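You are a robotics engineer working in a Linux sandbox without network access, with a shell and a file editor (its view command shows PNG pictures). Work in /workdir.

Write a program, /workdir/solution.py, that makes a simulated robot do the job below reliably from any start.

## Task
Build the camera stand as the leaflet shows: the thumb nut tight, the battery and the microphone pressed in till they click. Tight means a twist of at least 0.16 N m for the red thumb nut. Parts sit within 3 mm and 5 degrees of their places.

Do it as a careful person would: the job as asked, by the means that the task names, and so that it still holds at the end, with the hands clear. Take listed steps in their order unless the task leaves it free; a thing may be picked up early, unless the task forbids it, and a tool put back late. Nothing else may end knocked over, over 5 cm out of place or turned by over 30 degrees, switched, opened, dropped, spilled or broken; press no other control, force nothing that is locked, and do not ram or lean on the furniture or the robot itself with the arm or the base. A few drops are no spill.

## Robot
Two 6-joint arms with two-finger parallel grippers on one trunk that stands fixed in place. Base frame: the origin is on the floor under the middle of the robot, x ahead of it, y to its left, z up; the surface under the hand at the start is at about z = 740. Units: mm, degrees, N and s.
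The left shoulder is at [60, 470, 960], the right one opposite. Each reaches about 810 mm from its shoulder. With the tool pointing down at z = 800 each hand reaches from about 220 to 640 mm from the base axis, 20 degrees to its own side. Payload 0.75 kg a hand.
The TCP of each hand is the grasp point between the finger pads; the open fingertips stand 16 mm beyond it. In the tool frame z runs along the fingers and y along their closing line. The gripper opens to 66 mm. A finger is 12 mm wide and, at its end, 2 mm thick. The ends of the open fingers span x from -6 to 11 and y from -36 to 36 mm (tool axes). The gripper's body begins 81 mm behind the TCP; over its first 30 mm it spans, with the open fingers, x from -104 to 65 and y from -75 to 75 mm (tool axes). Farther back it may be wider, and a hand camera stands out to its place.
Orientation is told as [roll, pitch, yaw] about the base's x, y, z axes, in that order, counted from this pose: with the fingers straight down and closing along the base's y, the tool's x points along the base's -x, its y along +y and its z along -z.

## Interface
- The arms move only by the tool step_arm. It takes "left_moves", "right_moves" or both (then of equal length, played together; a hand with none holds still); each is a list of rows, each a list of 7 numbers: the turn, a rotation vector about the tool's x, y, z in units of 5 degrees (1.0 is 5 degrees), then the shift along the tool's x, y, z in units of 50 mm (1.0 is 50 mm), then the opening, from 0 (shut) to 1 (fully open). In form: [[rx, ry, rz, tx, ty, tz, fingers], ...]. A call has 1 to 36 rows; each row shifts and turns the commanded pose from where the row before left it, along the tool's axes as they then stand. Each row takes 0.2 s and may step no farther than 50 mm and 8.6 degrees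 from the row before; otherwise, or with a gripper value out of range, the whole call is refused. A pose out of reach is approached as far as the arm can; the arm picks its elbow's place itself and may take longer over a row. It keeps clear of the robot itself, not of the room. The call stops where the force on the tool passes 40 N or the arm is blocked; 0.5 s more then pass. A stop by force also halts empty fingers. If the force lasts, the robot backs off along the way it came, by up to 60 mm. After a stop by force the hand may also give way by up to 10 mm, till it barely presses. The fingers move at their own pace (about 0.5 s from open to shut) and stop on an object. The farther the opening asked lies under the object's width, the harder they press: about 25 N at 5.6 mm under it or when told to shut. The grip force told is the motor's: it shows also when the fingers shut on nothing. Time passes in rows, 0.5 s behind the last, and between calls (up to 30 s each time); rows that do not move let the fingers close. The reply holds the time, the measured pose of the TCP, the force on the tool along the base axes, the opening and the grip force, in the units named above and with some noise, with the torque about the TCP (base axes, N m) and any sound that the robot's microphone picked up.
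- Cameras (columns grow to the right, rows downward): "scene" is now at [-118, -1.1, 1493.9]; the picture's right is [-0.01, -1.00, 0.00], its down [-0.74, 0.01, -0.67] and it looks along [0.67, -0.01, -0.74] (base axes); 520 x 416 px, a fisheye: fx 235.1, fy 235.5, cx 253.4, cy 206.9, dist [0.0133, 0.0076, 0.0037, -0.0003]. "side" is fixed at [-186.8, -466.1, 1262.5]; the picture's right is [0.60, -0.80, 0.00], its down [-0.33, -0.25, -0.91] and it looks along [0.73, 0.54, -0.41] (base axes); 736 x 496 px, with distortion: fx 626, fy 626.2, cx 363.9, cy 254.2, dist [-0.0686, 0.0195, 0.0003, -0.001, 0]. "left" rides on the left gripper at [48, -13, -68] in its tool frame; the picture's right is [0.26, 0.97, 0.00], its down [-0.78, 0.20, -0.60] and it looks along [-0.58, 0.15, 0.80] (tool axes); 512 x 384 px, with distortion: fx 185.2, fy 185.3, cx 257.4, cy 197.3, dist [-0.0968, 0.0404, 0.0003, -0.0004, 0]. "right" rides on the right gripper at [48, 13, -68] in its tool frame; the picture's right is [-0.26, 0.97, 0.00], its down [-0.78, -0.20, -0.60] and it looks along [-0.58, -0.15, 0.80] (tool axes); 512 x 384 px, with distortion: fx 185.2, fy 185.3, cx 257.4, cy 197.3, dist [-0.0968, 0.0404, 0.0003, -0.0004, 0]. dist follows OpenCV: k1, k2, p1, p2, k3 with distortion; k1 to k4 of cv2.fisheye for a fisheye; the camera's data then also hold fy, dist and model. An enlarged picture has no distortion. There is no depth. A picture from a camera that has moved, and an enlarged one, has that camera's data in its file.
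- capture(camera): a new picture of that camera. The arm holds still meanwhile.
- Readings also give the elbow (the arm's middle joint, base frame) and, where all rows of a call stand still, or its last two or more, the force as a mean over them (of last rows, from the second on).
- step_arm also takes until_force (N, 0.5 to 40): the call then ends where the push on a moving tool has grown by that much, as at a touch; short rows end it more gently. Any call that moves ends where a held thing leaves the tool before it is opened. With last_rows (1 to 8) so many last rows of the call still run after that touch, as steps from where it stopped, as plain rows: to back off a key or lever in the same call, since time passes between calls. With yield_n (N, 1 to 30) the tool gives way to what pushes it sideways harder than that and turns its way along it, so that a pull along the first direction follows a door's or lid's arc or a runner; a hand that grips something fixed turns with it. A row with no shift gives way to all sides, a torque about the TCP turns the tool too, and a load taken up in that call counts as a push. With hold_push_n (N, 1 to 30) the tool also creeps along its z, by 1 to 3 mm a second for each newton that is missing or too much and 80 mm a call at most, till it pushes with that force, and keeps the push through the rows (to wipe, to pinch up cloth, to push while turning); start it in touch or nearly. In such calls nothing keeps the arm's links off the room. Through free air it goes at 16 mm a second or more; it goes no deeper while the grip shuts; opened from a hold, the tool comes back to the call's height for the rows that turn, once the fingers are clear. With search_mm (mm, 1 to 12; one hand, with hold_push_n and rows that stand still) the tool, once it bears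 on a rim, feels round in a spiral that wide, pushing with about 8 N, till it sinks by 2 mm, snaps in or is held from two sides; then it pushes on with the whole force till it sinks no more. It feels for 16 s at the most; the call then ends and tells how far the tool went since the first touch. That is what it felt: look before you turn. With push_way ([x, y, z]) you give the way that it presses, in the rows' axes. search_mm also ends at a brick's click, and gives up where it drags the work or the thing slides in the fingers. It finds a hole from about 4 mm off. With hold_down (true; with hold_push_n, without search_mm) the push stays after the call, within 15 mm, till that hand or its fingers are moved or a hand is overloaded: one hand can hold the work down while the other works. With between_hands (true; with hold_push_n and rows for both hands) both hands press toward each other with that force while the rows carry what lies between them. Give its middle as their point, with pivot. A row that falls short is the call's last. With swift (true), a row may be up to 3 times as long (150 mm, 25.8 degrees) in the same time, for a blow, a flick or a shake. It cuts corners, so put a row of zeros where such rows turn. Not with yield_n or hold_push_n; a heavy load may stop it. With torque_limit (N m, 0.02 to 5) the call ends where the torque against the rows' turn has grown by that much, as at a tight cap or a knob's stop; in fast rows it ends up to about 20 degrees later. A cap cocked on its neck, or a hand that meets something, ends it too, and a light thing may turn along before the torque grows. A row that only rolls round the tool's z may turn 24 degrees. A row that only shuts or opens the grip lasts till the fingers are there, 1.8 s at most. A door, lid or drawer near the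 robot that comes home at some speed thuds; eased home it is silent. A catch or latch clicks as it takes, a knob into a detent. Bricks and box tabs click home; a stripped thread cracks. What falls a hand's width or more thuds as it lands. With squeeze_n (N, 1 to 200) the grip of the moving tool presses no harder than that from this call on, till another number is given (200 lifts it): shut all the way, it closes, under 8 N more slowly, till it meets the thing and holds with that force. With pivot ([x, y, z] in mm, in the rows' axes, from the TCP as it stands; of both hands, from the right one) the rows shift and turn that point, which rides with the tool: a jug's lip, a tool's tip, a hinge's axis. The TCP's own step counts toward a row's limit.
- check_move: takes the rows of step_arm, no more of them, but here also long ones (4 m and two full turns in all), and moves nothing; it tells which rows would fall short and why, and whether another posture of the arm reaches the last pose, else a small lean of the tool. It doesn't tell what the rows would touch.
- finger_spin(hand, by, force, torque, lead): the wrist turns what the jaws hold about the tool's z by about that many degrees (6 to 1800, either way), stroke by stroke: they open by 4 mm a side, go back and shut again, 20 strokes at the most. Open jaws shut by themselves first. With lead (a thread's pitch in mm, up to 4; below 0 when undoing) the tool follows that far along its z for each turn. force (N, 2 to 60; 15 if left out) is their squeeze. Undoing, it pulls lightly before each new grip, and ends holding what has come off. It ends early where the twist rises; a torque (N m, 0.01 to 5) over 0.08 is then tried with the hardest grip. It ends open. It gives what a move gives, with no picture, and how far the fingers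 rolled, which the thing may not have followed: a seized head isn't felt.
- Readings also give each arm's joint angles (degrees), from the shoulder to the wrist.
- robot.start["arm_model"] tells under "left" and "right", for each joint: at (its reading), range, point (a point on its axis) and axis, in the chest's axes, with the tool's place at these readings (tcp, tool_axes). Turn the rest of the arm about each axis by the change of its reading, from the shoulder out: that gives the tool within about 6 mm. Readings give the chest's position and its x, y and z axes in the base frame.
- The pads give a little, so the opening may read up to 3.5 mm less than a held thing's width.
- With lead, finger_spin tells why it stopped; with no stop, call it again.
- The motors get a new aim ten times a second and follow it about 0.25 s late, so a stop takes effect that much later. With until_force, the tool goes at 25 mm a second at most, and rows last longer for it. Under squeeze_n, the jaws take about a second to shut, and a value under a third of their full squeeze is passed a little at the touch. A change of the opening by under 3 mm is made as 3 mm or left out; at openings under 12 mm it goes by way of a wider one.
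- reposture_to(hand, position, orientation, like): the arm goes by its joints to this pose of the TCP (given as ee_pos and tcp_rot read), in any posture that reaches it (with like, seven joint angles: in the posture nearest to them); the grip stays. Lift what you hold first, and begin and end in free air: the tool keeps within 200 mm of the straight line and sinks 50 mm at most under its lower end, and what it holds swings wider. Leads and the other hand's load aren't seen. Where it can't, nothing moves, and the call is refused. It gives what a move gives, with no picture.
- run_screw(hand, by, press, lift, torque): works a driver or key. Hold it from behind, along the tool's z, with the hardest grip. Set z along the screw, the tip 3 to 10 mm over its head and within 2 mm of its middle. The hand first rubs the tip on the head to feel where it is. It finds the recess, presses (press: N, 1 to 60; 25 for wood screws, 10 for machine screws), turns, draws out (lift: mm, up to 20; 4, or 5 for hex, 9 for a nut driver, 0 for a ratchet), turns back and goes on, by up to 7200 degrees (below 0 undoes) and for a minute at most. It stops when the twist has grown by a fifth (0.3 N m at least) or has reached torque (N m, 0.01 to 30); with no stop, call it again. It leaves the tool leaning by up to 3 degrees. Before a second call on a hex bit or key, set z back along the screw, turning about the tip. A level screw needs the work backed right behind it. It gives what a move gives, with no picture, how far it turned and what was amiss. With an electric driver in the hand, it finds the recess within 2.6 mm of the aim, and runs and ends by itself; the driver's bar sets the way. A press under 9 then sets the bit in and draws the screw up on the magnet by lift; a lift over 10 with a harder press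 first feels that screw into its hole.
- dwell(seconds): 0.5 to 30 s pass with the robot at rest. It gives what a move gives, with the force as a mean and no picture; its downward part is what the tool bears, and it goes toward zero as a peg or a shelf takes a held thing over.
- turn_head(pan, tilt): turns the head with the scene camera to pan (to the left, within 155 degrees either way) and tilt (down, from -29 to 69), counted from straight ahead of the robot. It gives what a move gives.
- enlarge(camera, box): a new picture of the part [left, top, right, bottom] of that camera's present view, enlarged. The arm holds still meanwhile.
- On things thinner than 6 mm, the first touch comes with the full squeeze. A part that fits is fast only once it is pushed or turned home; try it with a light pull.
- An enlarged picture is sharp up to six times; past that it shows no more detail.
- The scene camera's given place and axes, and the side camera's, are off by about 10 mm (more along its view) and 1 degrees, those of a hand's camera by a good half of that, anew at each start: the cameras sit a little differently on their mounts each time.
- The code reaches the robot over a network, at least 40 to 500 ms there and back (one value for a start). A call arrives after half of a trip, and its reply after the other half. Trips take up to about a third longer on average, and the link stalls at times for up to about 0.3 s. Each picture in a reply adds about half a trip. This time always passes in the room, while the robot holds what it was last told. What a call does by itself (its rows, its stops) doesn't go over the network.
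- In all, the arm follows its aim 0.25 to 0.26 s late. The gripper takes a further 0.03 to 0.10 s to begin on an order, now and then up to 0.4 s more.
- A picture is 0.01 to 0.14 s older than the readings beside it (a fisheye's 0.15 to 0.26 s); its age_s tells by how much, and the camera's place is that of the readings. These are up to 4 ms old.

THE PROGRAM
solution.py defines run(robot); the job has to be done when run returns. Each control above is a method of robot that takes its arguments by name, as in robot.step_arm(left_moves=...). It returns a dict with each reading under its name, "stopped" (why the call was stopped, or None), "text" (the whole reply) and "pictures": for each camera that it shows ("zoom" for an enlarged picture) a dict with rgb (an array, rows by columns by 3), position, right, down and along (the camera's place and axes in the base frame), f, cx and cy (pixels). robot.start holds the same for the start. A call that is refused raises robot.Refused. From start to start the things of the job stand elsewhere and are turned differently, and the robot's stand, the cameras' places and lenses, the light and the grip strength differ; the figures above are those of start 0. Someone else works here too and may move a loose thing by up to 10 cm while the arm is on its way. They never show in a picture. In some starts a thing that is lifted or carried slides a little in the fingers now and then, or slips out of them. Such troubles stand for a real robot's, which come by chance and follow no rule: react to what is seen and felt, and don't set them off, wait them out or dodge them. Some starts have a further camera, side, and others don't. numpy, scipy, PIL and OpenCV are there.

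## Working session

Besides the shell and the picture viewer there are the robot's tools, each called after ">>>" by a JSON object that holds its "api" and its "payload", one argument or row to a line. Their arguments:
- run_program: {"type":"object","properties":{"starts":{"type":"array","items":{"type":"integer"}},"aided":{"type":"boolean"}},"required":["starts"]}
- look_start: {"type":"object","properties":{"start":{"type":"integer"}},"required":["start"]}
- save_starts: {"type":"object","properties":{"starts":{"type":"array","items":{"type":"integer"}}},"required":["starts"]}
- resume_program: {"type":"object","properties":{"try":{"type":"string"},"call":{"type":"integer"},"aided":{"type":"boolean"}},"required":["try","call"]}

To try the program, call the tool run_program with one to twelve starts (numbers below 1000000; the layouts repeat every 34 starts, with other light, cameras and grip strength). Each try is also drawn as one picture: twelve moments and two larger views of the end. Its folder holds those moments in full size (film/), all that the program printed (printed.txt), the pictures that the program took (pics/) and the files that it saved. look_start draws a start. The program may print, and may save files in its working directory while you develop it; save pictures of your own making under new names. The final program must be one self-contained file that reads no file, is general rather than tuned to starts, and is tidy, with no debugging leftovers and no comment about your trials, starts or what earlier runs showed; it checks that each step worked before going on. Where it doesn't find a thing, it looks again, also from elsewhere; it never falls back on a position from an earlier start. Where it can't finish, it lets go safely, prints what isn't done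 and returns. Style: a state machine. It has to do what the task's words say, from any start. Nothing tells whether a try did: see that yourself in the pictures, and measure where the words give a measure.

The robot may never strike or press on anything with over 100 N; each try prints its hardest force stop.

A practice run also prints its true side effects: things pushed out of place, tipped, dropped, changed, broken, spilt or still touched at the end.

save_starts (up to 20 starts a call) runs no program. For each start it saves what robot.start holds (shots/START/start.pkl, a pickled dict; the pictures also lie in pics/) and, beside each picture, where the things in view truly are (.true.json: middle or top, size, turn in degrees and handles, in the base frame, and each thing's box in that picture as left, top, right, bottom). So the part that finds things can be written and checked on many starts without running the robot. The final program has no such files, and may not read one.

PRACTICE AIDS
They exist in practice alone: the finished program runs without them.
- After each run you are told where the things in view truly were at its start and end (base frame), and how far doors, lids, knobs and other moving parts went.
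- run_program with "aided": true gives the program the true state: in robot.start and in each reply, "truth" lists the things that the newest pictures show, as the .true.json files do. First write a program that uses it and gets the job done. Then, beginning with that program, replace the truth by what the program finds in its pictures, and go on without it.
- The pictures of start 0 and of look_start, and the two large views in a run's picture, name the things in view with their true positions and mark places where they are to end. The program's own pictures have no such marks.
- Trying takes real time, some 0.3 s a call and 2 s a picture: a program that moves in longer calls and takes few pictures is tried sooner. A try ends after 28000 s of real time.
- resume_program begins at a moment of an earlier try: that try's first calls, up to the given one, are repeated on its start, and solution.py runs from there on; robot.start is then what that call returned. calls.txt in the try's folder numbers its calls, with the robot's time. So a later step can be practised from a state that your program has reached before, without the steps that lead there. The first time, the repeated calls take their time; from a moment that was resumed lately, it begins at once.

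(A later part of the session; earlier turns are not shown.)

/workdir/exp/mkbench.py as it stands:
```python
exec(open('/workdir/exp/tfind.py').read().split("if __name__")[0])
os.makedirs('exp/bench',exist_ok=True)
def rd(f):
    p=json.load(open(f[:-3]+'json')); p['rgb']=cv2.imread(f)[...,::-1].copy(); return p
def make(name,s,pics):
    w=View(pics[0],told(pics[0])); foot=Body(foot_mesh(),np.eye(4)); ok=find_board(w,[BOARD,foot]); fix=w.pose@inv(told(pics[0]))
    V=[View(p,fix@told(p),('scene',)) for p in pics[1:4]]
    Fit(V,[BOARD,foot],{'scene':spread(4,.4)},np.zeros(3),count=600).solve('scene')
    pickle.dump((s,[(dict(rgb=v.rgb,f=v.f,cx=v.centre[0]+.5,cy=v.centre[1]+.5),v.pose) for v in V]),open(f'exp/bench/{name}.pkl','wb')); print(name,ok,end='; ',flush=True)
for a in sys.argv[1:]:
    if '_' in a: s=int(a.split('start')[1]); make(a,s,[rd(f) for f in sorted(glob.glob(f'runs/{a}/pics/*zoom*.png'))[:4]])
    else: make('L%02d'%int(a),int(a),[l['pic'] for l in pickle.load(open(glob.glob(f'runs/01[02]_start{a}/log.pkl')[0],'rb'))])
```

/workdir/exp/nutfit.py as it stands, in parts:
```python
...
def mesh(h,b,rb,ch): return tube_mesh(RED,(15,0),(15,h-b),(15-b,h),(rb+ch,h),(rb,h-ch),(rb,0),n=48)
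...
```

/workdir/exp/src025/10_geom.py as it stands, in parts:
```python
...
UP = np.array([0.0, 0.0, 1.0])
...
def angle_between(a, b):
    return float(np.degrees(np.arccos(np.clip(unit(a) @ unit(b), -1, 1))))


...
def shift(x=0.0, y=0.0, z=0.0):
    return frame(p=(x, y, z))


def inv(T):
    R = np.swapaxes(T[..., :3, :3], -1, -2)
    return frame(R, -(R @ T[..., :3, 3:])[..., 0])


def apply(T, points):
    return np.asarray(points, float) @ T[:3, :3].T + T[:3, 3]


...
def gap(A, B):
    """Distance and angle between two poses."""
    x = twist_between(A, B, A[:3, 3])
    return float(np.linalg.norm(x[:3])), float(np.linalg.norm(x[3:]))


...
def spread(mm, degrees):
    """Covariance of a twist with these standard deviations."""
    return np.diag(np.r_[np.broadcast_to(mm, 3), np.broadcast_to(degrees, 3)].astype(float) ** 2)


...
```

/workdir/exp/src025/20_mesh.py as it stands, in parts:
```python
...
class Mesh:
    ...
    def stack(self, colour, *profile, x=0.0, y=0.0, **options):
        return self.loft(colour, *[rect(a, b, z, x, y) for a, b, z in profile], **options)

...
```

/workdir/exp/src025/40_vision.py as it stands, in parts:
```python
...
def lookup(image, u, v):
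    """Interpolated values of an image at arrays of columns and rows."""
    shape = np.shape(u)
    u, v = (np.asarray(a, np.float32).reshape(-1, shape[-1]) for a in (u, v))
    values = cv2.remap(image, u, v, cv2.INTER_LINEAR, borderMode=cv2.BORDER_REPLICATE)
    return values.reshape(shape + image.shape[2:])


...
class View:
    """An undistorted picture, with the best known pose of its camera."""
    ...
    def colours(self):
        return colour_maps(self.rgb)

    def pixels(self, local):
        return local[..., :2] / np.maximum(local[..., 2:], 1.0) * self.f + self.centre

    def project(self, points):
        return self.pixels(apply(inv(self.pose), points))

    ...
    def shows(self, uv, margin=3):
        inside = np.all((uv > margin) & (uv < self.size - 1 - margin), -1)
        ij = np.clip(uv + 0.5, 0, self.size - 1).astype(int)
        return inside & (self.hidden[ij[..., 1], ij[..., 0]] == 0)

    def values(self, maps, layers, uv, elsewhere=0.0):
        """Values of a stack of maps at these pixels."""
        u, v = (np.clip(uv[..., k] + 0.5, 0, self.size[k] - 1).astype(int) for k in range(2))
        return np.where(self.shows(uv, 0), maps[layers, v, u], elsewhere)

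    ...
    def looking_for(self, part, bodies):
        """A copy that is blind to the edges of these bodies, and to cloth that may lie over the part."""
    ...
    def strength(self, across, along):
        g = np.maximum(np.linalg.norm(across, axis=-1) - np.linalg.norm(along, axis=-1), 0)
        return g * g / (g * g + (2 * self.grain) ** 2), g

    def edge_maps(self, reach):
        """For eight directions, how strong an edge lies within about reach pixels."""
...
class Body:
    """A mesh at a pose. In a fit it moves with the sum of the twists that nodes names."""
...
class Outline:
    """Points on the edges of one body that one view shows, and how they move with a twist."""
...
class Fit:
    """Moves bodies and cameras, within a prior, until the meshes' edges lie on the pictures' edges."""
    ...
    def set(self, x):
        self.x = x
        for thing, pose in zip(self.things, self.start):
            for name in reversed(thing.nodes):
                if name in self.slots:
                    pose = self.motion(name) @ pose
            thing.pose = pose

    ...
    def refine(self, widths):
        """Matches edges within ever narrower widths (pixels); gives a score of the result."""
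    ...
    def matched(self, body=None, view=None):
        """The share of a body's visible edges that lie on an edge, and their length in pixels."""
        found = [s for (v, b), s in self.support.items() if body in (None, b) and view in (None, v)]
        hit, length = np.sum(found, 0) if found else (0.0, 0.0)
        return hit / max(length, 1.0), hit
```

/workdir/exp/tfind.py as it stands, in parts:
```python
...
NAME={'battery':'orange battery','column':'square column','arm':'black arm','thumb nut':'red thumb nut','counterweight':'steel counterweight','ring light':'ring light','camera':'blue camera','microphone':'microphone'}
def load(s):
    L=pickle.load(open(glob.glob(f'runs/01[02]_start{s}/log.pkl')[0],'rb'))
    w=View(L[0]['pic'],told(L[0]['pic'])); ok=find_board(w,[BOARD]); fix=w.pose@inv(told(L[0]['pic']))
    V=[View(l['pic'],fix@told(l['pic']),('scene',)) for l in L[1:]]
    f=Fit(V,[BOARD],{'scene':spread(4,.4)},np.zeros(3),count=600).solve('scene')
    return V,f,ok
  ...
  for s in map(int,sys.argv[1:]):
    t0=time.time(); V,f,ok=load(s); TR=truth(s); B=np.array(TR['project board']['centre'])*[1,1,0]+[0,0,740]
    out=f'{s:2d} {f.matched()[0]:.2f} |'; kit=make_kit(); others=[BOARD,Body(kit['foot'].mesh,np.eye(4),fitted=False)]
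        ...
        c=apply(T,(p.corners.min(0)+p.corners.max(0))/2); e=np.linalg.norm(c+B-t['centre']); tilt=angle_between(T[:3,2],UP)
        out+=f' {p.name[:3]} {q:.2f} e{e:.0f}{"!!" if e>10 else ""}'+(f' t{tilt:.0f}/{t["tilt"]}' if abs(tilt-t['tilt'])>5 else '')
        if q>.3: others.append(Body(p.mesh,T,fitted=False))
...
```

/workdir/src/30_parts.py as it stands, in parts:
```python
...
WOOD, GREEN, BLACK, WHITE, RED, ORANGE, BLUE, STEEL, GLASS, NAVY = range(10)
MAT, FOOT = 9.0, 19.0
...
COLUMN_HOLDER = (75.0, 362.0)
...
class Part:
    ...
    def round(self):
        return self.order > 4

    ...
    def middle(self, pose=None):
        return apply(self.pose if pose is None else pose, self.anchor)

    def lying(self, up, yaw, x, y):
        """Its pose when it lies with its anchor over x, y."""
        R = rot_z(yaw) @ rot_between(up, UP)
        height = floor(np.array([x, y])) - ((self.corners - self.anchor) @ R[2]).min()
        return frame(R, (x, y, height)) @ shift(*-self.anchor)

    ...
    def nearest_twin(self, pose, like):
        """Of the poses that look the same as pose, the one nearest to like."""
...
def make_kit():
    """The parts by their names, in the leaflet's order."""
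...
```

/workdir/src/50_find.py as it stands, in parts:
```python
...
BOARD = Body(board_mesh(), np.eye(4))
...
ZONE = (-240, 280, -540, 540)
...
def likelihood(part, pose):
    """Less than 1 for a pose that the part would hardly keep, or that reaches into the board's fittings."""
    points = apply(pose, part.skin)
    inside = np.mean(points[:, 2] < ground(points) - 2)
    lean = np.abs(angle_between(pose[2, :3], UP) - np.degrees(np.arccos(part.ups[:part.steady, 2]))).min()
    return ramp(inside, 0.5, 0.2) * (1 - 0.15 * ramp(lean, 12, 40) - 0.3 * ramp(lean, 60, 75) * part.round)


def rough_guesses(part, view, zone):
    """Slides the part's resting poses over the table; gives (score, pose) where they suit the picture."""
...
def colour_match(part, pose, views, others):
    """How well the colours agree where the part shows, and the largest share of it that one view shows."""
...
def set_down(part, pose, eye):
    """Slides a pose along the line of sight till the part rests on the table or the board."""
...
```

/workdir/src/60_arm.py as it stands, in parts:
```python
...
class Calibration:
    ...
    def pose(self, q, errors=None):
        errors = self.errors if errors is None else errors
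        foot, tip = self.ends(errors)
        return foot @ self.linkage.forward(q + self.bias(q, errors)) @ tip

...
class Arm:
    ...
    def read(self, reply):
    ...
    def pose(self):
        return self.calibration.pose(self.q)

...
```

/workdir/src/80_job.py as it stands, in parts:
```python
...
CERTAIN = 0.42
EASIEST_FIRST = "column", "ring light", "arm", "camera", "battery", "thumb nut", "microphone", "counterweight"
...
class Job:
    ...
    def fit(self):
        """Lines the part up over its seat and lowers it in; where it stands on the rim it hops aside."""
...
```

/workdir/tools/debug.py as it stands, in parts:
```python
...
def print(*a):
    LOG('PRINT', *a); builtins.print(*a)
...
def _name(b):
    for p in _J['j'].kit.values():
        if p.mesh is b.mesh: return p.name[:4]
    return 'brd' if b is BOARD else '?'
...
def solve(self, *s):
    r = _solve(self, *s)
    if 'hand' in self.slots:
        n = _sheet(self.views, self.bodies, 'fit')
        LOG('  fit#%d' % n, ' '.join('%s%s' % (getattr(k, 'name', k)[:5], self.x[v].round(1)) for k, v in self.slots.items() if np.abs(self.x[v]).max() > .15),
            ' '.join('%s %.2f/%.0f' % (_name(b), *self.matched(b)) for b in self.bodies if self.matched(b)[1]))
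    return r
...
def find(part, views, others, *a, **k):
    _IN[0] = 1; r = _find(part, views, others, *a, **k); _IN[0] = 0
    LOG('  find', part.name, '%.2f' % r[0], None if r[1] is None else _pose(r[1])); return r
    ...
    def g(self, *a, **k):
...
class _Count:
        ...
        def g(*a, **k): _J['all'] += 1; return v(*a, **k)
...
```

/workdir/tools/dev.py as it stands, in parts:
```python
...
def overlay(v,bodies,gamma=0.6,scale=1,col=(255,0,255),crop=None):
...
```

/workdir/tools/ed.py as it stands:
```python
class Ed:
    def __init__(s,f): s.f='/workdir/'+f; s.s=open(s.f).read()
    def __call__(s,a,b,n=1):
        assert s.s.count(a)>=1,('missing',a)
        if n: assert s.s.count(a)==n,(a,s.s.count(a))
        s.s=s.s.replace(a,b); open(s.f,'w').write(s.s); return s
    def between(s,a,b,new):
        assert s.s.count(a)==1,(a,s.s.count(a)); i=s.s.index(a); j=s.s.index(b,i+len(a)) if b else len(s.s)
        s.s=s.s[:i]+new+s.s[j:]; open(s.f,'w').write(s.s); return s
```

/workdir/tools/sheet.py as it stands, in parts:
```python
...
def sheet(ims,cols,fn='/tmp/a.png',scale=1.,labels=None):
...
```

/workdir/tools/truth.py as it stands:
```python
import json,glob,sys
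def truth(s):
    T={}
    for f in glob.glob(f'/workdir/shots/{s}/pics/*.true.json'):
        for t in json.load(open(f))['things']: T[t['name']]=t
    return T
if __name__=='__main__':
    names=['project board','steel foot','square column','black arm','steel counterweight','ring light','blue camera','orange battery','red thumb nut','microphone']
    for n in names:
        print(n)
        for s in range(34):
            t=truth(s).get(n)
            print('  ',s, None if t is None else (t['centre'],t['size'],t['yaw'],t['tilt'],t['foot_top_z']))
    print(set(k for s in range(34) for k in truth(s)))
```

```bash
cd /workdir && export OMP_NUM_THREADS=1 && (python3 exp/mkbench.py 16 20 22 23 > /tmp/o1 2>&1 &  python3 exp/mkbench.py 24 26 27  > /tmp/o2 2>&1; wait); cat > exp/bench.py <<'E'
# finder benchmark: per part the score of the best true and the best false candidate
exec(open('/workdir/exp/tfind.py').read().split("if __name__")[0])
_w=weigh; C=[]
def weigh(part,pose,*a):
    r=_w(part,pose,*a); C.append(r); return r
def clutter0(part,pose,views):
    out=[]
    for v in views:
        uv=v.project(apply(pose,part.corners))
        if v.shows(uv).mean()<.3: continue
        k=v.f/np.linalg.norm(v.pose[:3,3]-part.middle(pose)); m=np.zeros_like(v.hidden); cv2.fillConvexPoly(m,cv2.convexHull(uv.astype(np.int32)),1)
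        d=cv2.distanceTransform(1-m,cv2.DIST_L2,3); band=(d>3)&(d<3+12*k)&(v.hidden==0)
        if band.any(): out.append(v.edge_maps(0).max(0)[band].mean())
    return np.mean(out) if out else 0
ALL=[]
for f in sys.argv[2:]:
    s,L=pickle.load(open(f,'rb')); V=[View(p,T,('scene',)) for p,T in L]; TR=truth(s%34); B=np.array(TR['project board']['centre'])*[1,1,0]+[0,0,740]
    kit=make_kit(); others=[BOARD,Body(kit['foot'].mesh,np.eye(4),fitted=False),Body(kit['column'].mesh,shift(*COLUMN_HOLDER,MAT),fitted=False)]; out=os.path.basename(f)[:-4]
    for n in EASIEST_FIRST[1:]:
        p=kit[n]; t=TR[NAME[n]]; C.clear(); W=[v.looking_for(p,others) for v in V]; q,T=find(p,W,others)
        err=lambda T:np.linalg.norm(apply(T,(p.corners.min(0)+p.corners.max(0))/2)+B-t['centre'])
        for sc,P in C: P2=set_down(p,P,V[0].pose[:3,3]); ALL.append((out[:3],n,sc,likelihood(p,P2),clutter0(p,P,W),err(P2),abs(angle_between(P[:3,2],UP)-t['tilt']),p.middle(P2)))
        if T is None: out+=f' | {n[:3]} NONE'; continue
        tilt=angle_between(T[:3,2],UP); e=err(T)
        out+=f' | {n[:3]} {q:.2f}'+(f' e{e:.0f}!' if e>10 else '')+(f' t{tilt:.0f}/{t["tilt"]}' if abs(tilt-t['tilt'])>7 else '')
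        if q>CERTAIN: others.append(Body(p.mesh,T,fitted=False))
    print(out,flush=True)
pickle.dump(ALL,open(sys.argv[1],'wb'))
E
cat > exp/bench.sh <<'E'
export OMP_NUM_THREADS=1; cd /workdir; F=(exp/bench/*.pkl); N=${#F[@]}; H=$((N/2))
python3 exp/bench.py /tmp/b1.pkl ${F[@]:0:$H} > /tmp/o1 2>&1 & python3 exp/bench.py /tmp/b2.pkl ${F[@]:$H} > /tmp/o2 2>&1; wait; cat /tmp/o1 /tmp/o2
E
time bash exp/bench.sh
```

```text
L00 | rin 0.84 | arm 0.73 | cam 0.57 | bat 0.79 | thu 0.73 | mic 0.65 | cou 0.68
L01 | rin 0.83 | arm 0.77 | cam 0.50 | bat 0.74 | thu 0.86 | mic 0.69 | cou 0.84
L02 | rin 0.79 | arm 0.71 | cam 0.50 | bat 0.77 | thu 0.72 | mic 0.52 | cou 0.59 e631! t10/19
L03 | rin 0.86 | arm 0.76 | cam 0.46 | bat 0.83 | thu 0.70 | mic 0.74 | cou 0.82
L04 | rin 0.87 | arm 0.77 | cam 0.59 | bat 0.93 | thu 0.80 | mic 0.58 | cou 0.86
L05 | rin 0.80 | arm 0.77 | cam 0.46 | bat 0.67 | thu 0.90 | mic 0.44 e454! | cou 0.76
L06 | rin 0.81 | arm 0.80 | cam 0.62 | bat 0.81 | thu 0.83 | mic 0.60 | cou 0.81
L07 | rin 0.82 | arm 0.70 | cam 0.58 | bat 0.89 | thu 0.79 | mic 0.51 | cou 0.73
L08 | rin 0.91 | arm 0.77 | cam 0.68 | bat 0.80 | thu 0.36 t10/0 | mic 0.62 | cou 0.76
L09 | rin 0.90 | arm 0.74 | cam 0.66 | bat 0.70 | thu 0.78 | mic 0.64 | cou 0.72
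L10 | rin 0.93 | arm 0.76 | cam 0.68 | bat 0.74 | thu 0.65 | mic 0.66 | cou 0.66
L11 | rin 0.93 | arm 0.63 | cam 0.65 | bat 0.80 | thu 0.69 | mic 0.62 t100/90 | cou 0.67
L12 | rin 0.85 | arm 0.76 | cam 0.48 | bat 0.83 | thu 0.79 | mic 0.68 | cou 0.69
L13 | rin 0.91 | arm 0.63 | cam 0.59 | bat 0.83 | thu 0.67 | mic 0.65 | cou 0.45 e703! t36/0
L14 | rin 0.83 | arm 0.78 | cam 0.50 | bat 0.70 | thu 0.80 | mic 0.71 | cou 0.67
L16 | rin 0.82 | arm 0.77 | cam 0.64 | bat 0.72 | thu 0.74 | mic 0.66 | cou 0.66
L17 | rin 0.82 | arm 0.77 | cam 0.54 | bat 0.72 | thu 0.65 t8/0 | mic 0.66 | cou 0.86
L18 | rin 0.88 | arm 0.67 | cam 0.62 | bat 0.82 | thu 0.80 | mic 0.55 t82/90 | cou 0.85
L20 | rin 0.86 | arm 0.66 | cam 0.57 | bat 0.27 e882! t97/19 | thu 0.70 | mic 0.68 | cou 0.65
L22 | rin 0.91 | arm 0.66 | cam 0.59 | bat 0.77 | thu 0.83 | mic 0.75 | cou 0.82
L23 | rin 0.82 | arm 0.65 | cam 0.66 | bat 0.75 | thu 0.80 | mic 0.54 | cou 0.44 e326!
L24 | rin 0.84 | arm 0.72 | cam 0.53 | bat 0.76 | thu 0.73 | mic 0.66 | cou 0.78
L26 | rin 0.92 | arm 0.73 | cam 0.64 | bat 0.76 | thu 0.73 | mic 0.64 | cou 0.84
L27 | rin 0.88 | arm 0.65 | cam 0.59 | bat 0.85 | thu 0.67 | mic 0.63 | cou 0.81
real	6m37.510s
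user	12m52.256s
sys	0m0.920s
```

```bash
cd /workdir && cat > /tmp/t4.py <<'E'
import pickle,numpy as np
A=pickle.load(open('/tmp/b1.pkl','rb'))+pickle.load(open('/tmp/b2.pkl','rb'))
for n in ('camera','battery','thumb nut','microphone','counterweight'):
    T={};F={}
    for L,m,sc,lik,cl,e,dt,mid in A:
        if m!=n: continue
        D=T if e<10 else F if e>30 else {}
        if sc*lik>D.get(L,(0,))[0]: D[L]=(sc*lik,cl,mid)
    print(n,'true:',' '.join('%s %.2f/%.2f'%(L[1:],*v[:2]) for L,v in sorted(T.items(),key=lambda kv:-kv[1][1])[:6]),'| median clutter %.2f'%np.median([v[1] for v in T.values()]),'missing',sorted({a[0] for a in A}-set(T)))
    print('   false:',' '.join('%s %.2f/%.2f@%.0f,%.0f'%(L[1:],*v[:2],*v[2][:2]) for L,v in sorted(F.items(),key=lambda kv:-kv[1][0])[:9]))
E
python3 /tmp/t4.py; python3 - <<'E'
import sys; sys.path.insert(0,'tools')
from truth import truth
import numpy as np
P=[]
for s in range(34):
    T=truth(s); B=np.array(T['project board']['centre'])
    for n,t in T.items():
        c=np.array(t['centre'])-B
        if n not in('leaflet',) and c[0]>160: P.append((round(c[0]),round(c[1]),s,n.split()[-1][:3]))
print(sorted(P)[::-1][:30])
E
```

```text
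camera true: 17 0.54/0.55 01 0.50/0.52 04 0.59/0.48 14 0.50/0.44 22 0.59/0.44 18 0.62/0.39 | median clutter 0.36 missing []
   false: 10 0.21/0.38@-127,-299 18 0.21/0.41@-210,-82 05 0.20/0.41@156,33 07 0.20/0.28@-216,33 08 0.18/0.34@-145,-18 02 0.16/0.31@-214,-78 13 0.15/0.32@-156,-28 14 0.15/0.49@-200,-126 09 0.13/0.22@-1,-338
battery true: 16 0.72/0.45 24 0.76/0.44 01 0.74/0.41 22 0.77/0.39 05 0.67/0.37 09 0.70/0.37 | median clutter 0.29 missing ['L20']
   false: 26 0.28/0.67@-62,-478 22 0.27/0.62@-83,-529 20 0.27/0.58@33,-475 01 0.25/0.60@-63,-477 18 0.25/0.73@28,-479 13 0.24/0.64@-53,-470 08 0.24/0.63@-61,-479 16 0.23/0.67@-52,-472 24 0.23/0.70@-52,-474
thumb nut true: 08 0.36/0.60 17 0.65/0.48 18 0.80/0.43 16 0.74/0.42 20 0.70/0.41 13 0.67/0.41 | median clutter 0.32 missing []
   false: 
microphone true: 18 0.55/0.53 26 0.64/0.52 24 0.66/0.50 05 0.40/0.35 20 0.68/0.35 22 0.75/0.35 | median clutter 0.26 missing []
   false: 14 0.52/0.40@111,-403 06 0.50/0.28@-146,-318 05 0.44/0.35@34,219 03 0.42/0.35@33,221 17 0.41/0.22@146,-351 02 0.41/0.36@168,-92 08 0.40/0.28@33,222 18 0.40/0.40@-9,-401 07 0.39/0.27@-96,421
counterweight true: 08 0.76/0.41 24 0.78/0.39 03 0.82/0.35 17 0.86/0.34 05 0.76/0.32 26 0.84/0.31 | median clutter 0.27 missing ['L13', 'L23']
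   false: 04 0.62/0.51@224,149 10 0.61/0.40@223,178 02 0.59/0.36@216,182 01 0.58/0.45@220,158 27 0.58/0.36@215,181 18 0.49/0.37@205,162 06 0.48/0.35@197,173 09 0.47/0.57@206,-156 17 0.46/0.46@216,183
[(252, -323, 12, 'mic'), (222, -302, 11, 'nut'), (201, -333, 18, 'cou'), (200, 332, 23, 'bat'), (198, -401, 13, 'mic'), (197, -377, 9, 'mic'), (192, 356, 19, 'bat'), (190, 283, 12, 'bat'), (188, 312, 7, 'bat'), (184, -319, 3, 'mic'), (180, -196, 0, 'nut'), (180, -346, 23, 'lig'), (176, -300, 4, 'nut'), (175, -367, 31, 'cam'), (173, -389, 15, 'cam'), (170, -324, 30, 'mic'), (170, -338, 2, 'lig'), (166, -298, 5, 'lig')]
```

```bash
cd /workdir && export OMP_NUM_THREADS=1 && cat > /tmp/t5.py <<'E'
exec(open('/workdir/exp/tfind.py').read().split("if __name__")[0])
ims=[]
for s,n in ((13,'counterweight'),(23,'counterweight'),(8,'thumb nut'),(17,'thumb nut')):
    _,L=pickle.load(open('exp/bench/L%02d.pkl'%s,'rb')); V=[View(p,T,('scene',)) for p,T in L]; TR=truth(s); B=np.array(TR['project board']['centre'])*[1,1,0]+[0,0,740]
    p=make_kit()[n]; c=np.array(TR[NAME[n]]['centre'])-B; T=p.lying(UP,0,*c[:2]); v=V[2]; u=v.project(c).astype(int); print(s,c)
    im=np.pad(overlay(v,[Body(p.mesh,T)],gamma=.8,scale=2),((220,220),(220,220),(0,0))); ims.append(im[2*u[1]:2*u[1]+440,2*u[0]:2*u[0]+440])
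sheet(ims,4)
for s in range(34):
    TR=truth(s); B=np.array(TR['project board']['centre'])
    print(*[f"{s}:{n.split()[-1][:3]}{(np.array(t['centre'])-B)[:2].round()}" for n,t in TR.items() if abs(t['centre'][1]-B[1])>430],end=' ')
E
python3 /tmp/t5.py | sed 's/  */ /g'
```

```text
13 [ 39. -472. 12.]
23 [ 40. -475. 12.]
8 [ 31. -472. 7.]
17 [ 37. -456. 7.]
 1:cou[-167. -433.] 1:bat[ -1. 445.] 4:cou[ 99. -438.] 4:bat[158. 449.] 8:nut[ 31. -472.] 11:cam[-143. -449.] 12:nut[ 39. -434.] 13:cou[ 39. -472.] 15:cou[ 67. -435.] 17:nut[ 37. -456.] 18:mic[ 16. -434.] 20:nut[ 48. -447.] 23:arm[-83. 460.] 23:cou[ 40. -475.] 25:cou[ -19. -448.] 26:mic[ 14. -437.] 27:bat[113. 461.] 29:cam[ 62. -432.] 31:cou[-109. -452.] 
```

View /tmp/a.png

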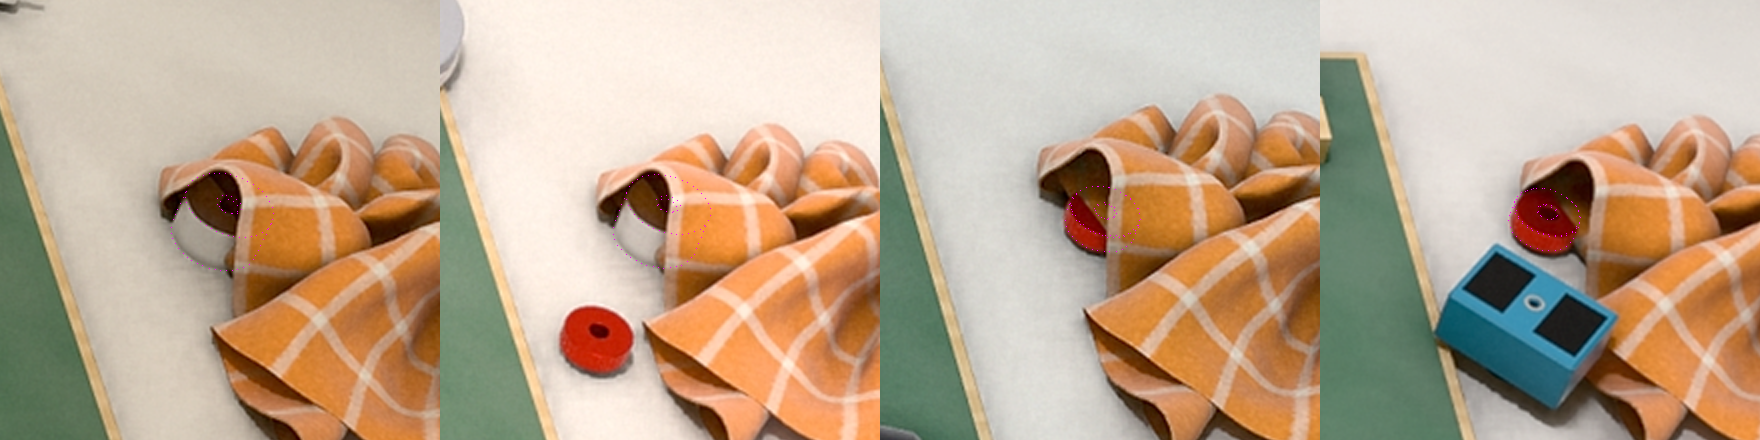

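```bash
cd /workdir && export OMP_NUM_THREADS=1 && cat > /tmp/t6.py <<'E'
exec(open('/workdir/exp/tfind.py').read().split("if __name__")[0])
ims=[]
for s,n in ((13,'counterweight'),(23,'counterweight'),(8,'thumb nut')):
    _,L=pickle.load(open('exp/bench/L%02d.pkl'%s,'rb')); V=[View(p,T,('scene',)) for p,T in L]; TR=truth(s); B=np.array(TR['project board']['centre'])*[1,1,0]+[0,0,740]
    p=make_kit()[n]; c=np.array(TR[NAME[n]]['centre'])-B; T=p.lying(UP,0,*c[:2]); others=[BOARD]
    for mask in (1,0):
        v=V[2].looking_for(p,others)
        if not mask: v.hidden=V[2].hidden
        R=[]
        for x in np.arange(-110,120,6.):
            for y in np.arange(-540,-415,6.):
                P=p.lying(UP,0,x,y); col,share=colour_match(p,P,[v],others)
                if col*share<.1: continue
                b=Body(p.mesh,P,('p',)); f=Fit([v],[b],{'p':spread((2,2,.3),.3)},p.middle(P),count=160); f.refine((3,2,1.4)); f.refine((1.2,.8)); m=f.matched(b)
                if not any(np.linalg.norm(p.middle(b.pose)-r[-1])<1.5 for r in R): R.append((m[0],m[1],*colour_match(p,b.pose,[v],others),p.middle(b.pose)))
        R.sort(key=lambda r:-r[0]*r[2]**.5*min(1,r[3]/.3)); fmt=lambda r:'m%.2f/%.0f c%.2f s%.2f e%.0f'%(*r[:4],np.linalg.norm(r[4][:2]-c[:2]))
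        print(s,'mask',mask,' | '.join(map(fmt,R[:4])),' || true',fmt(min(R,key=lambda r:np.linalg.norm(r[4][:2]-c[:2]))))
        if mask:
            u=v.project(c).astype(int); im=np.pad(overlay(v,[Body(p.mesh,T)],gamma=.8,scale=4),((220,220),(220,220),(0,0))); ims.append(im[4*u[1]:4*u[1]+440,4*u[0]:4*u[0]+440])
sheet(ims,4)
E
python3 /tmp/t6.py
```

```text
13 mask 1 m0.68/115 c0.62 s0.59 e1 | m0.55/98 c0.63 s0.72 e9 | m0.57/91 c0.56 s0.61 e2 | m0.50/55 c0.58 s0.36 e114  || true m0.68/115 c0.62 s0.59 e1
13 mask 0 m0.46/126 c0.50 s1.00 e8 | m0.50/138 c0.40 s1.00 e1 | m0.40/109 c0.55 s1.00 e12 | m0.36/100 c0.66 s1.00 e14  || true m0.50/138 c0.40 s1.00 e1
23 mask 1 m0.59/89 c0.64 s0.55 e2 | m0.56/91 c0.54 s0.59 e1 | m0.57/40 c0.48 s0.31 e27 | m0.72/50 c0.31 s0.30 e23  || true m0.56/91 c0.54 s0.59 e1
23 mask 0 m0.33/88 c0.76 s1.00 e21 | m0.30/80 c0.88 s1.00 e37 | m0.36/91 c0.60 s1.00 e14 | m0.35/91 c0.62 s1.00 e16  || true m0.38/98 c0.34 s1.00 e1
8 mask 1 m0.51/94 c0.62 s0.62 e0 | m0.46/84 c0.57 s0.66 e3 | m0.46/60 c0.36 s0.44 e11 | m0.38/70 c0.50 s0.65 e6  || true m0.51/94 c0.62 s0.62 e0
8 mask 0 m0.35/108 c0.44 s1.00 e15 | m0.36/112 c0.35 s1.00 e11 | m0.36/112 c0.35 s1.00 e20 | m0.38/117 c0.31 s1.00 e12  || true m0.28/85 c0.40 s1.00 e1
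```

View /tmp/a.png

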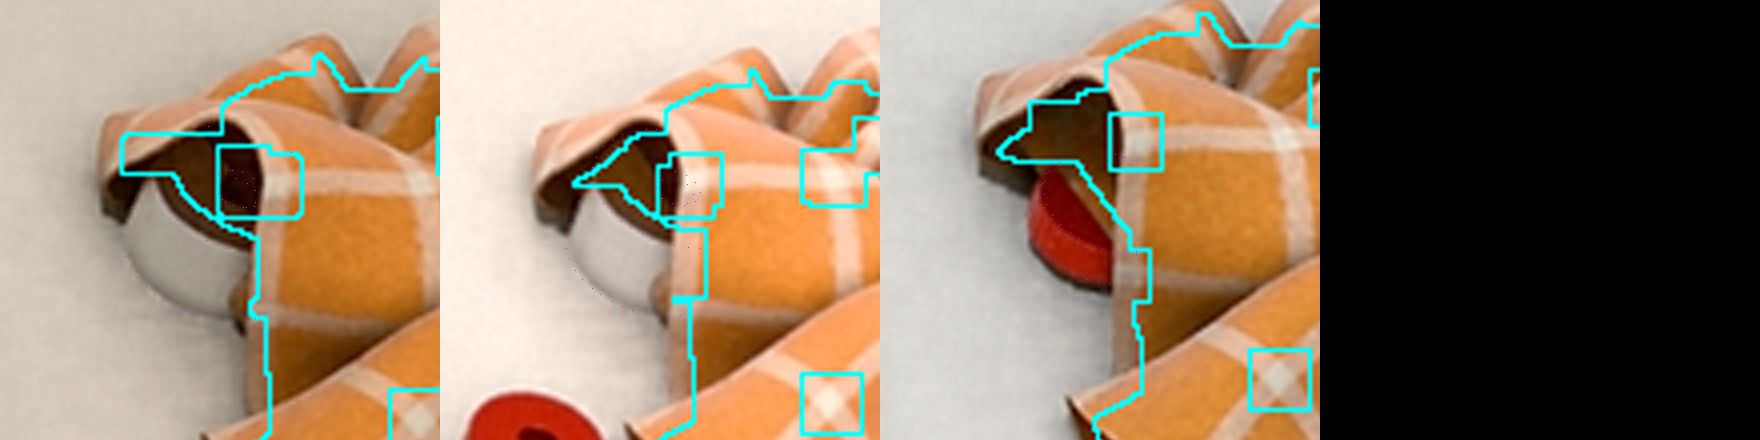

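```bash
cd /workdir && export OMP_NUM_THREADS=1 && python3 - <<'E'
exec(open('tools/ed.py').read())
e=Ed('src/40_vision.py')
e.between('    def cover(self, mesh, pose, margin):','    def strength(self','''    def silhouette(self, quads, pose):
        quads = apply(inv(self.pose) @ pose, quads)
        mask = np.zeros_like(self.hidden)
        for quad in quads[quads[:, :, 2].max(1) > 1]:
            cv2.fillConvexPoly(mask, np.clip(self.pixels(quad), -20000, 20000).astype(np.int32), 1)
        return mask

    def cover(self, mesh, pose, margin):
        """Masks out what a roughly known thing near the camera hides."""
        self.hidden |= cv2.dilate(self.silhouette(mesh.quads, pose), np.ones((2 * int(margin) + 1,) * 2, np.uint8))

    def cloth(self, colours):
        """A mask of the large patches of these colours, with the stripes in them."""
        scale = min(self.f / (1.3 * max(self.pose[2, 3], 60)), 6)
        seam, speck = (cv2.getStructuringElement(cv2.MORPH_ELLIPSE, (int(mm * scale) | 1,) * 2) for mm in (16, 5))
        mask = cv2.morphologyEx((self.colours[colours].max(0) > 0.6).astype(np.uint8), cv2.MORPH_OPEN, speck)
        count, labels, stats, _ = cv2.connectedComponentsWithStats(cv2.morphologyEx(mask, cv2.MORPH_CLOSE, seam))
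        large = stats[:, cv2.CC_STAT_AREA] > min((65 * scale) ** 2, 12000)
        return (large & (np.arange(count) > 0))[labels]

    def looking_for(self, part, bodies):
        """A copy that is blind to what these bodies explain, and to cloth that may lie over the part."""
        known, alike = np.zeros_like(self.hidden), np.zeros_like(self.hidden)
        for body in bodies:
            outline = Outline(self, body, bodies, np.zeros(3), 5000)
            run = 2 * outline.normal[:, ::-1] * [1, -1]
            strokes = np.round(np.stack([outline.uv - run, outline.uv + run], 1)).astype(np.int32)
            cv2.polylines(known, list(strokes), False, 1, 2)
            alike |= self.silhouette(body.mesh.quads[body.mesh.colours == part.colour], body.pose)
        view = copy.copy(self)
        view.colours, view.maps = self.colours.copy(), {}
        view.colours[part.colour] *= 1 - 0.5 * alike
        view.dx, view.dy = (np.where(known[..., None], 0, d).astype(np.float32) for d in (self.dx, self.dy))
        view.hidden = self.hidden | self.cloth([colour for colour in (ORANGE, NAVY) if colour != part.colour])
        return view

''')
e=Ed('src/50_find.py')
e('''def likelihood(part, pose):
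    """Less than 1 for a pose that the part would hardly keep, or that reaches into the board's fittings."""
    points = apply(pose, part.skin)
''','''def by_leaflet(points):
    """Whether these points lie where the leaflet, with its drawings of the parts, may stand."""
    return (points[..., 0] > 189) & (np.abs(points[..., 1]) < 265)


def likelihood(part, pose):
    """Less than 1 for a pose that the part would hardly keep, or that reaches into the board's fittings."""
    if by_leaflet(part.middle(pose)):
        return 0.3
    points = apply(pose, part.skin)
''')
e("    spots = spots[(spots[:, 0] < 175) | (np.abs(spots[:, 1]) > 260) | (spots[:, 0] < 205) & (np.abs(spots[:, 1]) > 140)]\n","    spots = spots[~by_leaflet(spots)]\n")
e("def rough_guesses(part, view, zone):","def rough_guesses(part, view):")
e("np.arange(*zone[:2], step), np.arange(*zone[2:], step)","np.arange(*ZONE[:2], step), np.arange(*ZONE[2:], step)")
e("    keep = (view.values(lure[None], 0, uv) > 0.2) & (local[:, 2] > 60)\n","    inside = np.all((uv > 0) & (uv < view.size), 1) & (local[:, 2] > 60)\n    keep = inside & (lookup(lure, *uv.T) > 0.2)\n")
e("                colour = view.values(view.colours, part.dab_colours[seen], at, 0.3).mean(1)\n","                colour = view.average(view.colours, part.dab_colours[seen], at, 0.3)\n")
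e("                score = (view.values(edges, outline.turn, at, 0.1).mean(1) + 0.1) * colour[good]\n                for _ in range(3):\n",
  "                score = (view.average(edges, outline.turn, at, 0.05) + 0.1) * colour[good]\n                for _ in range(8 if part.round and up[2] == 1 else 3):\n")
e.between('def find(part, views, others','    score, pose = max(results','''def find(part, views, others, barred=()):
    """Looks for a part anywhere on the table; gives how well the best guess suits the pictures, and its pose."""
    guesses = sorted((g for view in views for g in rough_guesses(part, view)), key=lambda g: -g[0])
    tried, results, turn = [], [(0.0, None)], min(10.0, 400 / part.radius)
    for promise, guess in guesses:
        sure = max(score for score, _ in results) > SURE
        if len(tried) >= (8 if sure else 30) or promise < (0.6 if sure else 0.3) * guesses[0][0]:
            break
        near = [p for p in tried if np.linalg.norm(part.middle(p) - part.middle(guess)) < 20]
        if len(near) > 5 or any(gap(p, part.nearest_twin(guess, p))[1] < 25 for p in near) \\
                or any(np.linalg.norm(part.middle(guess) - spot) < 25 for spot in barred):
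            continue
        tried.append(guess)
        for lean in (turn, 1.0)[:1 + (likelihood(part, guess) == 1)]:
            score, pose = weigh(part, guess, views, others, spread((4, 4, 3), (lean, lean, turn)))
            if views[0].nodes == ("scene",):
                pose = set_down(part, pose, views[0].pose[:3, 3])
            results.append((score * likelihood(part, pose), pose))
''')
e("ZONE = (-240, 280, -540, 540)\n","ZONE = (-240, 280, -540, 540)\n# Scores of a part's fit: one that leaves no doubt, one that is likely right, one that is worth a try.\nSURE, LIKELY, POSSIBLE = 0.55, 0.4, 0.22\n")
e("min(1.0, share / 0.5)","min(1.0, share / 0.35)")
e=Ed('src/40_vision.py')
e('''    def unblocked(self''','''    def average(self, maps, layers, uv, prior):
        """The mean of such values along each row; a pixel that is not shown counts a little, with the prior."""
        weights = np.where(self.shows(uv, 0), 1.0, 0.35)
        return np.sum(self.values(maps, layers, uv, prior) * weights, -1) / weights.sum(-1)

    def unblocked(self''')
e=Ed('exp/bench.py')
e("q>CERTAIN","q>LIKELY")
e("for sc,P in C: P2=set_down(p,P,V[0].pose[:3,3]); ALL.append((out[:3],n,sc,likelihood(p,P2),clutter0(p,P,W),","for sc,P in C: P2=set_down(p,P,V[0].pose[:3,3]); ALL.append((out[:3],n,sc,likelihood(p,P2),0,")
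E
grep -n "colours" src/20_mesh.py | head -5; time (python3 exp/bench.py /tmp/b1.pkl exp/bench/L{02,05,08}.pkl & python3 exp/bench.py /tmp/b2.pkl exp/bench/L{13,23,20}.pkl; wait);  python3 /tmp/t4.py | sed 's#/0.00##g'
```

```text
23:        self.quads, self.normals, self.colours = np.zeros((0, 4, 3)), np.zeros((0, 3)), np.zeros(0, int)
40:        self.colours = np.r_[self.colours, np.full(index.size, colour)]
75:        self.colours = np.r_[self.colours, np.full(len(outline), colour)]
L13 | rin 0.91 | arm 0.63 | cam 0.59 | bat 0.83 | thu 0.67 | mic 0.65 | cou 0.48
L02 | rin 0.79 | arm 0.70 | cam 0.50 | bat 0.77 | thu 0.72 | mic 0.52 | cou 0.58
L23 | rin 0.81 | arm 0.63 | cam 0.66 | bat 0.75 | thu 0.80 | mic 0.54 | cou 0.55 e339! t36/0
L05 | rin 0.80 | arm 0.76 | cam 0.47 | bat 0.67 | thu 0.90 | mic 0.43 e668! | cou 0.76
L08 | rin 0.91 | arm 0.76 | cam 0.68 | bat 0.80 | thu 0.31 t33/0 | mic 0.62 | cou 0.76
L20 | rin 0.86 | arm 0.62 | cam 0.57 | bat 0.27 e882! t97/19 | thu 0.71 | mic 0.68 | cou 0.65
camera true: 02 0.50 05 0.47 08 0.68 13 0.59 23 0.66 20 0.57 | median clutter 0.00 missing []
   false: 05 0.23@157,32 02 0.16@-214,-78
battery true: 02 0.77 05 0.67 08 0.80 13 0.83 23 0.75 | median clutter 0.00 missing ['L20']
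   false: 05 0.52@-206,167 20 0.27@33,-475 13 0.24@-53,-470 08 0.22@25,-491 02 0.20@-51,-473 23 0.19@-50,-472
thumb nut true: 02 0.72 05 0.90 08 0.31 13 0.67 23 0.80 20 0.71 | median clutter 0.00 missing []
   false: 
microphone true: 02 0.52 05 0.40 08 0.62 13 0.65 23 0.54 20 0.68 | median clutter 0.00 missing []
   false: 23 0.49@11,446 05 0.43@11,444 02 0.41@168,-92 20 0.25@-191,-291
counterweight true: 02 0.58 05 0.76 08 0.76 13 0.48 23 0.42 20 0.65 | median clutter 0.00 missing []
   false: 23 0.55@162,-159 13 0.46@-84,-458 02 0.44@171,140 05 0.31@-87,-458 20 0.11@193,-167
real	1m53.193s
user	3m34.385s
sys	0m1.032s
```

```bash
cd /workdir && export OMP_NUM_THREADS=1 && cat > /tmp/t7.py <<'E'
exec(open('/workdir/exp/tfind.py').read().split("if __name__")[0])
A=pickle.load(open('/tmp/b1.pkl','rb'))+pickle.load(open('/tmp/b2.pkl','rb'))
ims=[]
for a in sys.argv[1:]:
    s,n,x,y=a.split(','); n=[k for k in NAME if k.startswith(n)][0]
    _,L=pickle.load(open('exp/bench/L%02d.pkl'%int(s),'rb')); V=[View(p,T,('scene',)) for p,T in L]; p=make_kit()[n]; c=np.array([float(x),float(y),15]); others=[BOARD]
    ZONE=(c[0]-12,c[0]+12,c[1]-12,c[1]+12); W=[v.looking_for(p,others) for v in V]; q,T=find(p,W,others); v=max(W,key=lambda v:-np.abs(v.project(c)-260).max()); u=v.project(c).astype(int)
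    b=Body(p.mesh,T,('p',)); f=Fit(W,[b],{'p':spread(1,1)},c).solve(); print(a,'%.2f'%q,'m %.2f/%.0f'%f.matched(b),'c %.2f s %.2f'%colour_match(p,b.pose,W,others))
    im=np.pad(overlay(v,[b],gamma=.8,scale=3,col=(255,0,255)),((150,150),(150,150),(0,0))); ims.append(im[3*u[1]:3*u[1]+300,3*u[0]:3*u[0]+300])
sheet(ims,6)
E
python3 /tmp/t7.py 23,mic,11,446 5,mic,-88,-209 23,cou,162,-159 13,cou,-84,-458 2,cou,171,140 8,thu,31,-472
```

```text
23,mic,11,446 0.43 m 0.64/40 c 0.81 s 0.31
5,mic,-88,-209 0.44 m 0.75/199 c 0.69 s 0.90
23,cou,162,-159 0.41 m 0.42/164 c 1.00 s 1.00
13,cou,-84,-458 0.43 m 0.52/70 c 0.91 s 0.51
2,cou,171,140 0.44 m 0.51/159 c 0.96 s 1.00
8,thu,31,-472 0.30 m 0.52/54 c 0.96 s 0.44
```

View /tmp/a.png

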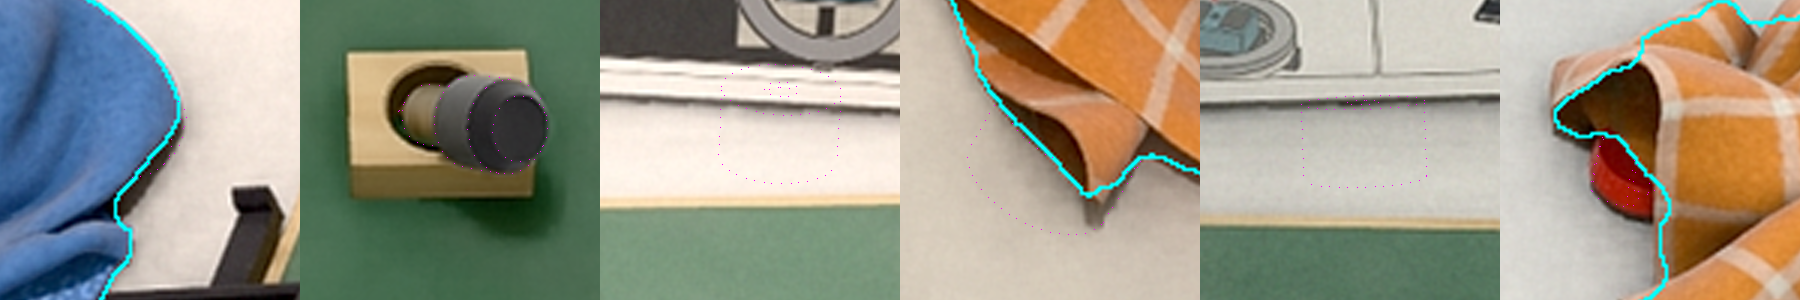

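```bash
cd /workdir && export OMP_NUM_THREADS=1 && python3 - <<'E'
exec(open('tools/ed.py').read())
e=Ed('src/40_vision.py')
e('''            self.support[o.view, o.body] = (part.sum() * o.spacing, len(part) * o.spacing)
''','''            sums = np.array([o.normal.T * part @ o.normal, o.normal.T @ o.normal]) * o.spacing
            self.support[o.body] = self.support.get(o.body, 0) + sums
''')
e.between("    def matched(self",None,'''    def matched(self, body=None):
        """The share of a body's visible edges that lie on an edge: of all, and of those of the worst direction."""
        hit, whole = sum((sums for b, sums in self.support.items() if body in (None, b)), np.array([0, 1])[:, None, None]
                         * np.eye(2))
        return np.trace(hit) / np.trace(whole), np.linalg.eigvals(np.linalg.solve(whole, hit)).real.min()


''')
e("        return (large & (np.arange(count) > 0))[labels]\n","        return cv2.dilate((large & (np.arange(count) > 0))[labels].astype(np.uint8), speck)\n")
e=Ed('src/50_find.py')
e("fit.matched(body)[0] * colour * min(1.0, share / 0.35)","np.mean(fit.matched(body)) * colour * min(1.0, share / 0.35)")
e=Ed('tools/debug.py')
e("'%s %.2f/%.0f' % (_name(b), *self.matched(b)) for b in self.bodies if self.matched(b)[1]","'%s %.2f/%.2f' % (_name(b), *self.matched(b)) for b in self.bodies if self.matched(b)[0]")
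E
sed -i 's/m %.2f\/%.0f/m %.2f\/%.2f/' /tmp/t7.py; time (python3 exp/bench.py /tmp/b1.pkl exp/bench/L{02,05,08,03}.pkl & python3 exp/bench.py /tmp/b2.pkl exp/bench/L{13,23,20,17}.pkl; wait);  python3 /tmp/t4.py | sed 's#/0.00##g'
```

```text
L13 | rin 0.91 | arm 0.61 | cam 0.58 | bat 0.77 | thu 0.66 | mic 0.58 | cou 0.39
L02 | rin 0.57 e16! | arm 0.67 | cam 0.48 | bat 0.69 | thu 0.71 | mic 0.49 | cou 0.57
L23 | rin 0.79 | arm 0.58 | cam 0.65 | bat 0.73 | thu 0.77 | mic 0.49 | cou 0.35 e14!
L05 | rin 0.76 | arm 0.73 | cam 0.45 | bat 0.67 | thu 0.89 | mic 0.39 | cou 0.74
L08 | rin 0.91 | arm 0.73 | cam 0.67 | bat 0.75 | thu 0.30 t15/0 | mic 0.56 | cou 0.73
L20 | rin 0.86 | arm 0.61 | cam 0.56 | bat 0.26 e900! t88/19 | thu 0.67 | mic 0.64 | cou 0.63
L03 | rin 0.85 | arm 0.73 | cam 0.46 | bat 0.78 | thu 0.69 | mic 0.74 | cou 0.79
L17 | rin 0.80 | arm 0.75 | cam 0.56 | bat 0.70 | thu 0.79 | mic 0.63 | cou 0.85
camera true: 02 0.48 05 0.45 08 0.67 03 0.46 13 0.58 23 0.65 | median clutter 0.00 missing []
   false: 05 0.20@168,35 02 0.15@-214,-78
battery true: 02 0.69 05 0.67 08 0.75 03 0.78 13 0.77 23 0.73 | median clutter 0.00 missing ['L20']
   false: 05 0.48@-206,167 20 0.26@-65,-476 08 0.22@25,-491 13 0.21@-53,-470 03 0.19@-49,-472 02 0.18@-51,-473 23 0.18@-50,-472
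thumb nut true: 02 0.71 05 0.89 08 0.30 03 0.69 13 0.66 23 0.77 | median clutter 0.00 missing []
   false: 
microphone true: 02 0.49 05 0.39 08 0.56 03 0.74 13 0.58 23 0.49 | median clutter 0.00 missing []
   false: 02 0.37@168,-92 05 0.28@82,543 03 0.26@145,-306 23 0.24@85,-32 20 0.23@-191,-291 17 0.19@181,-37
counterweight true: 02 0.57 05 0.74 08 0.73 03 0.79 13 0.39 20 0.63 | median clutter 0.00 missing ['L23']
   false: 17 0.35@186,-158 13 0.32@9,-29 02 0.31@189,224 23 0.30@162,-159 20 0.07@193,-167
real	2m10.330s
user	4m12.445s
sys	0m1.174s
```

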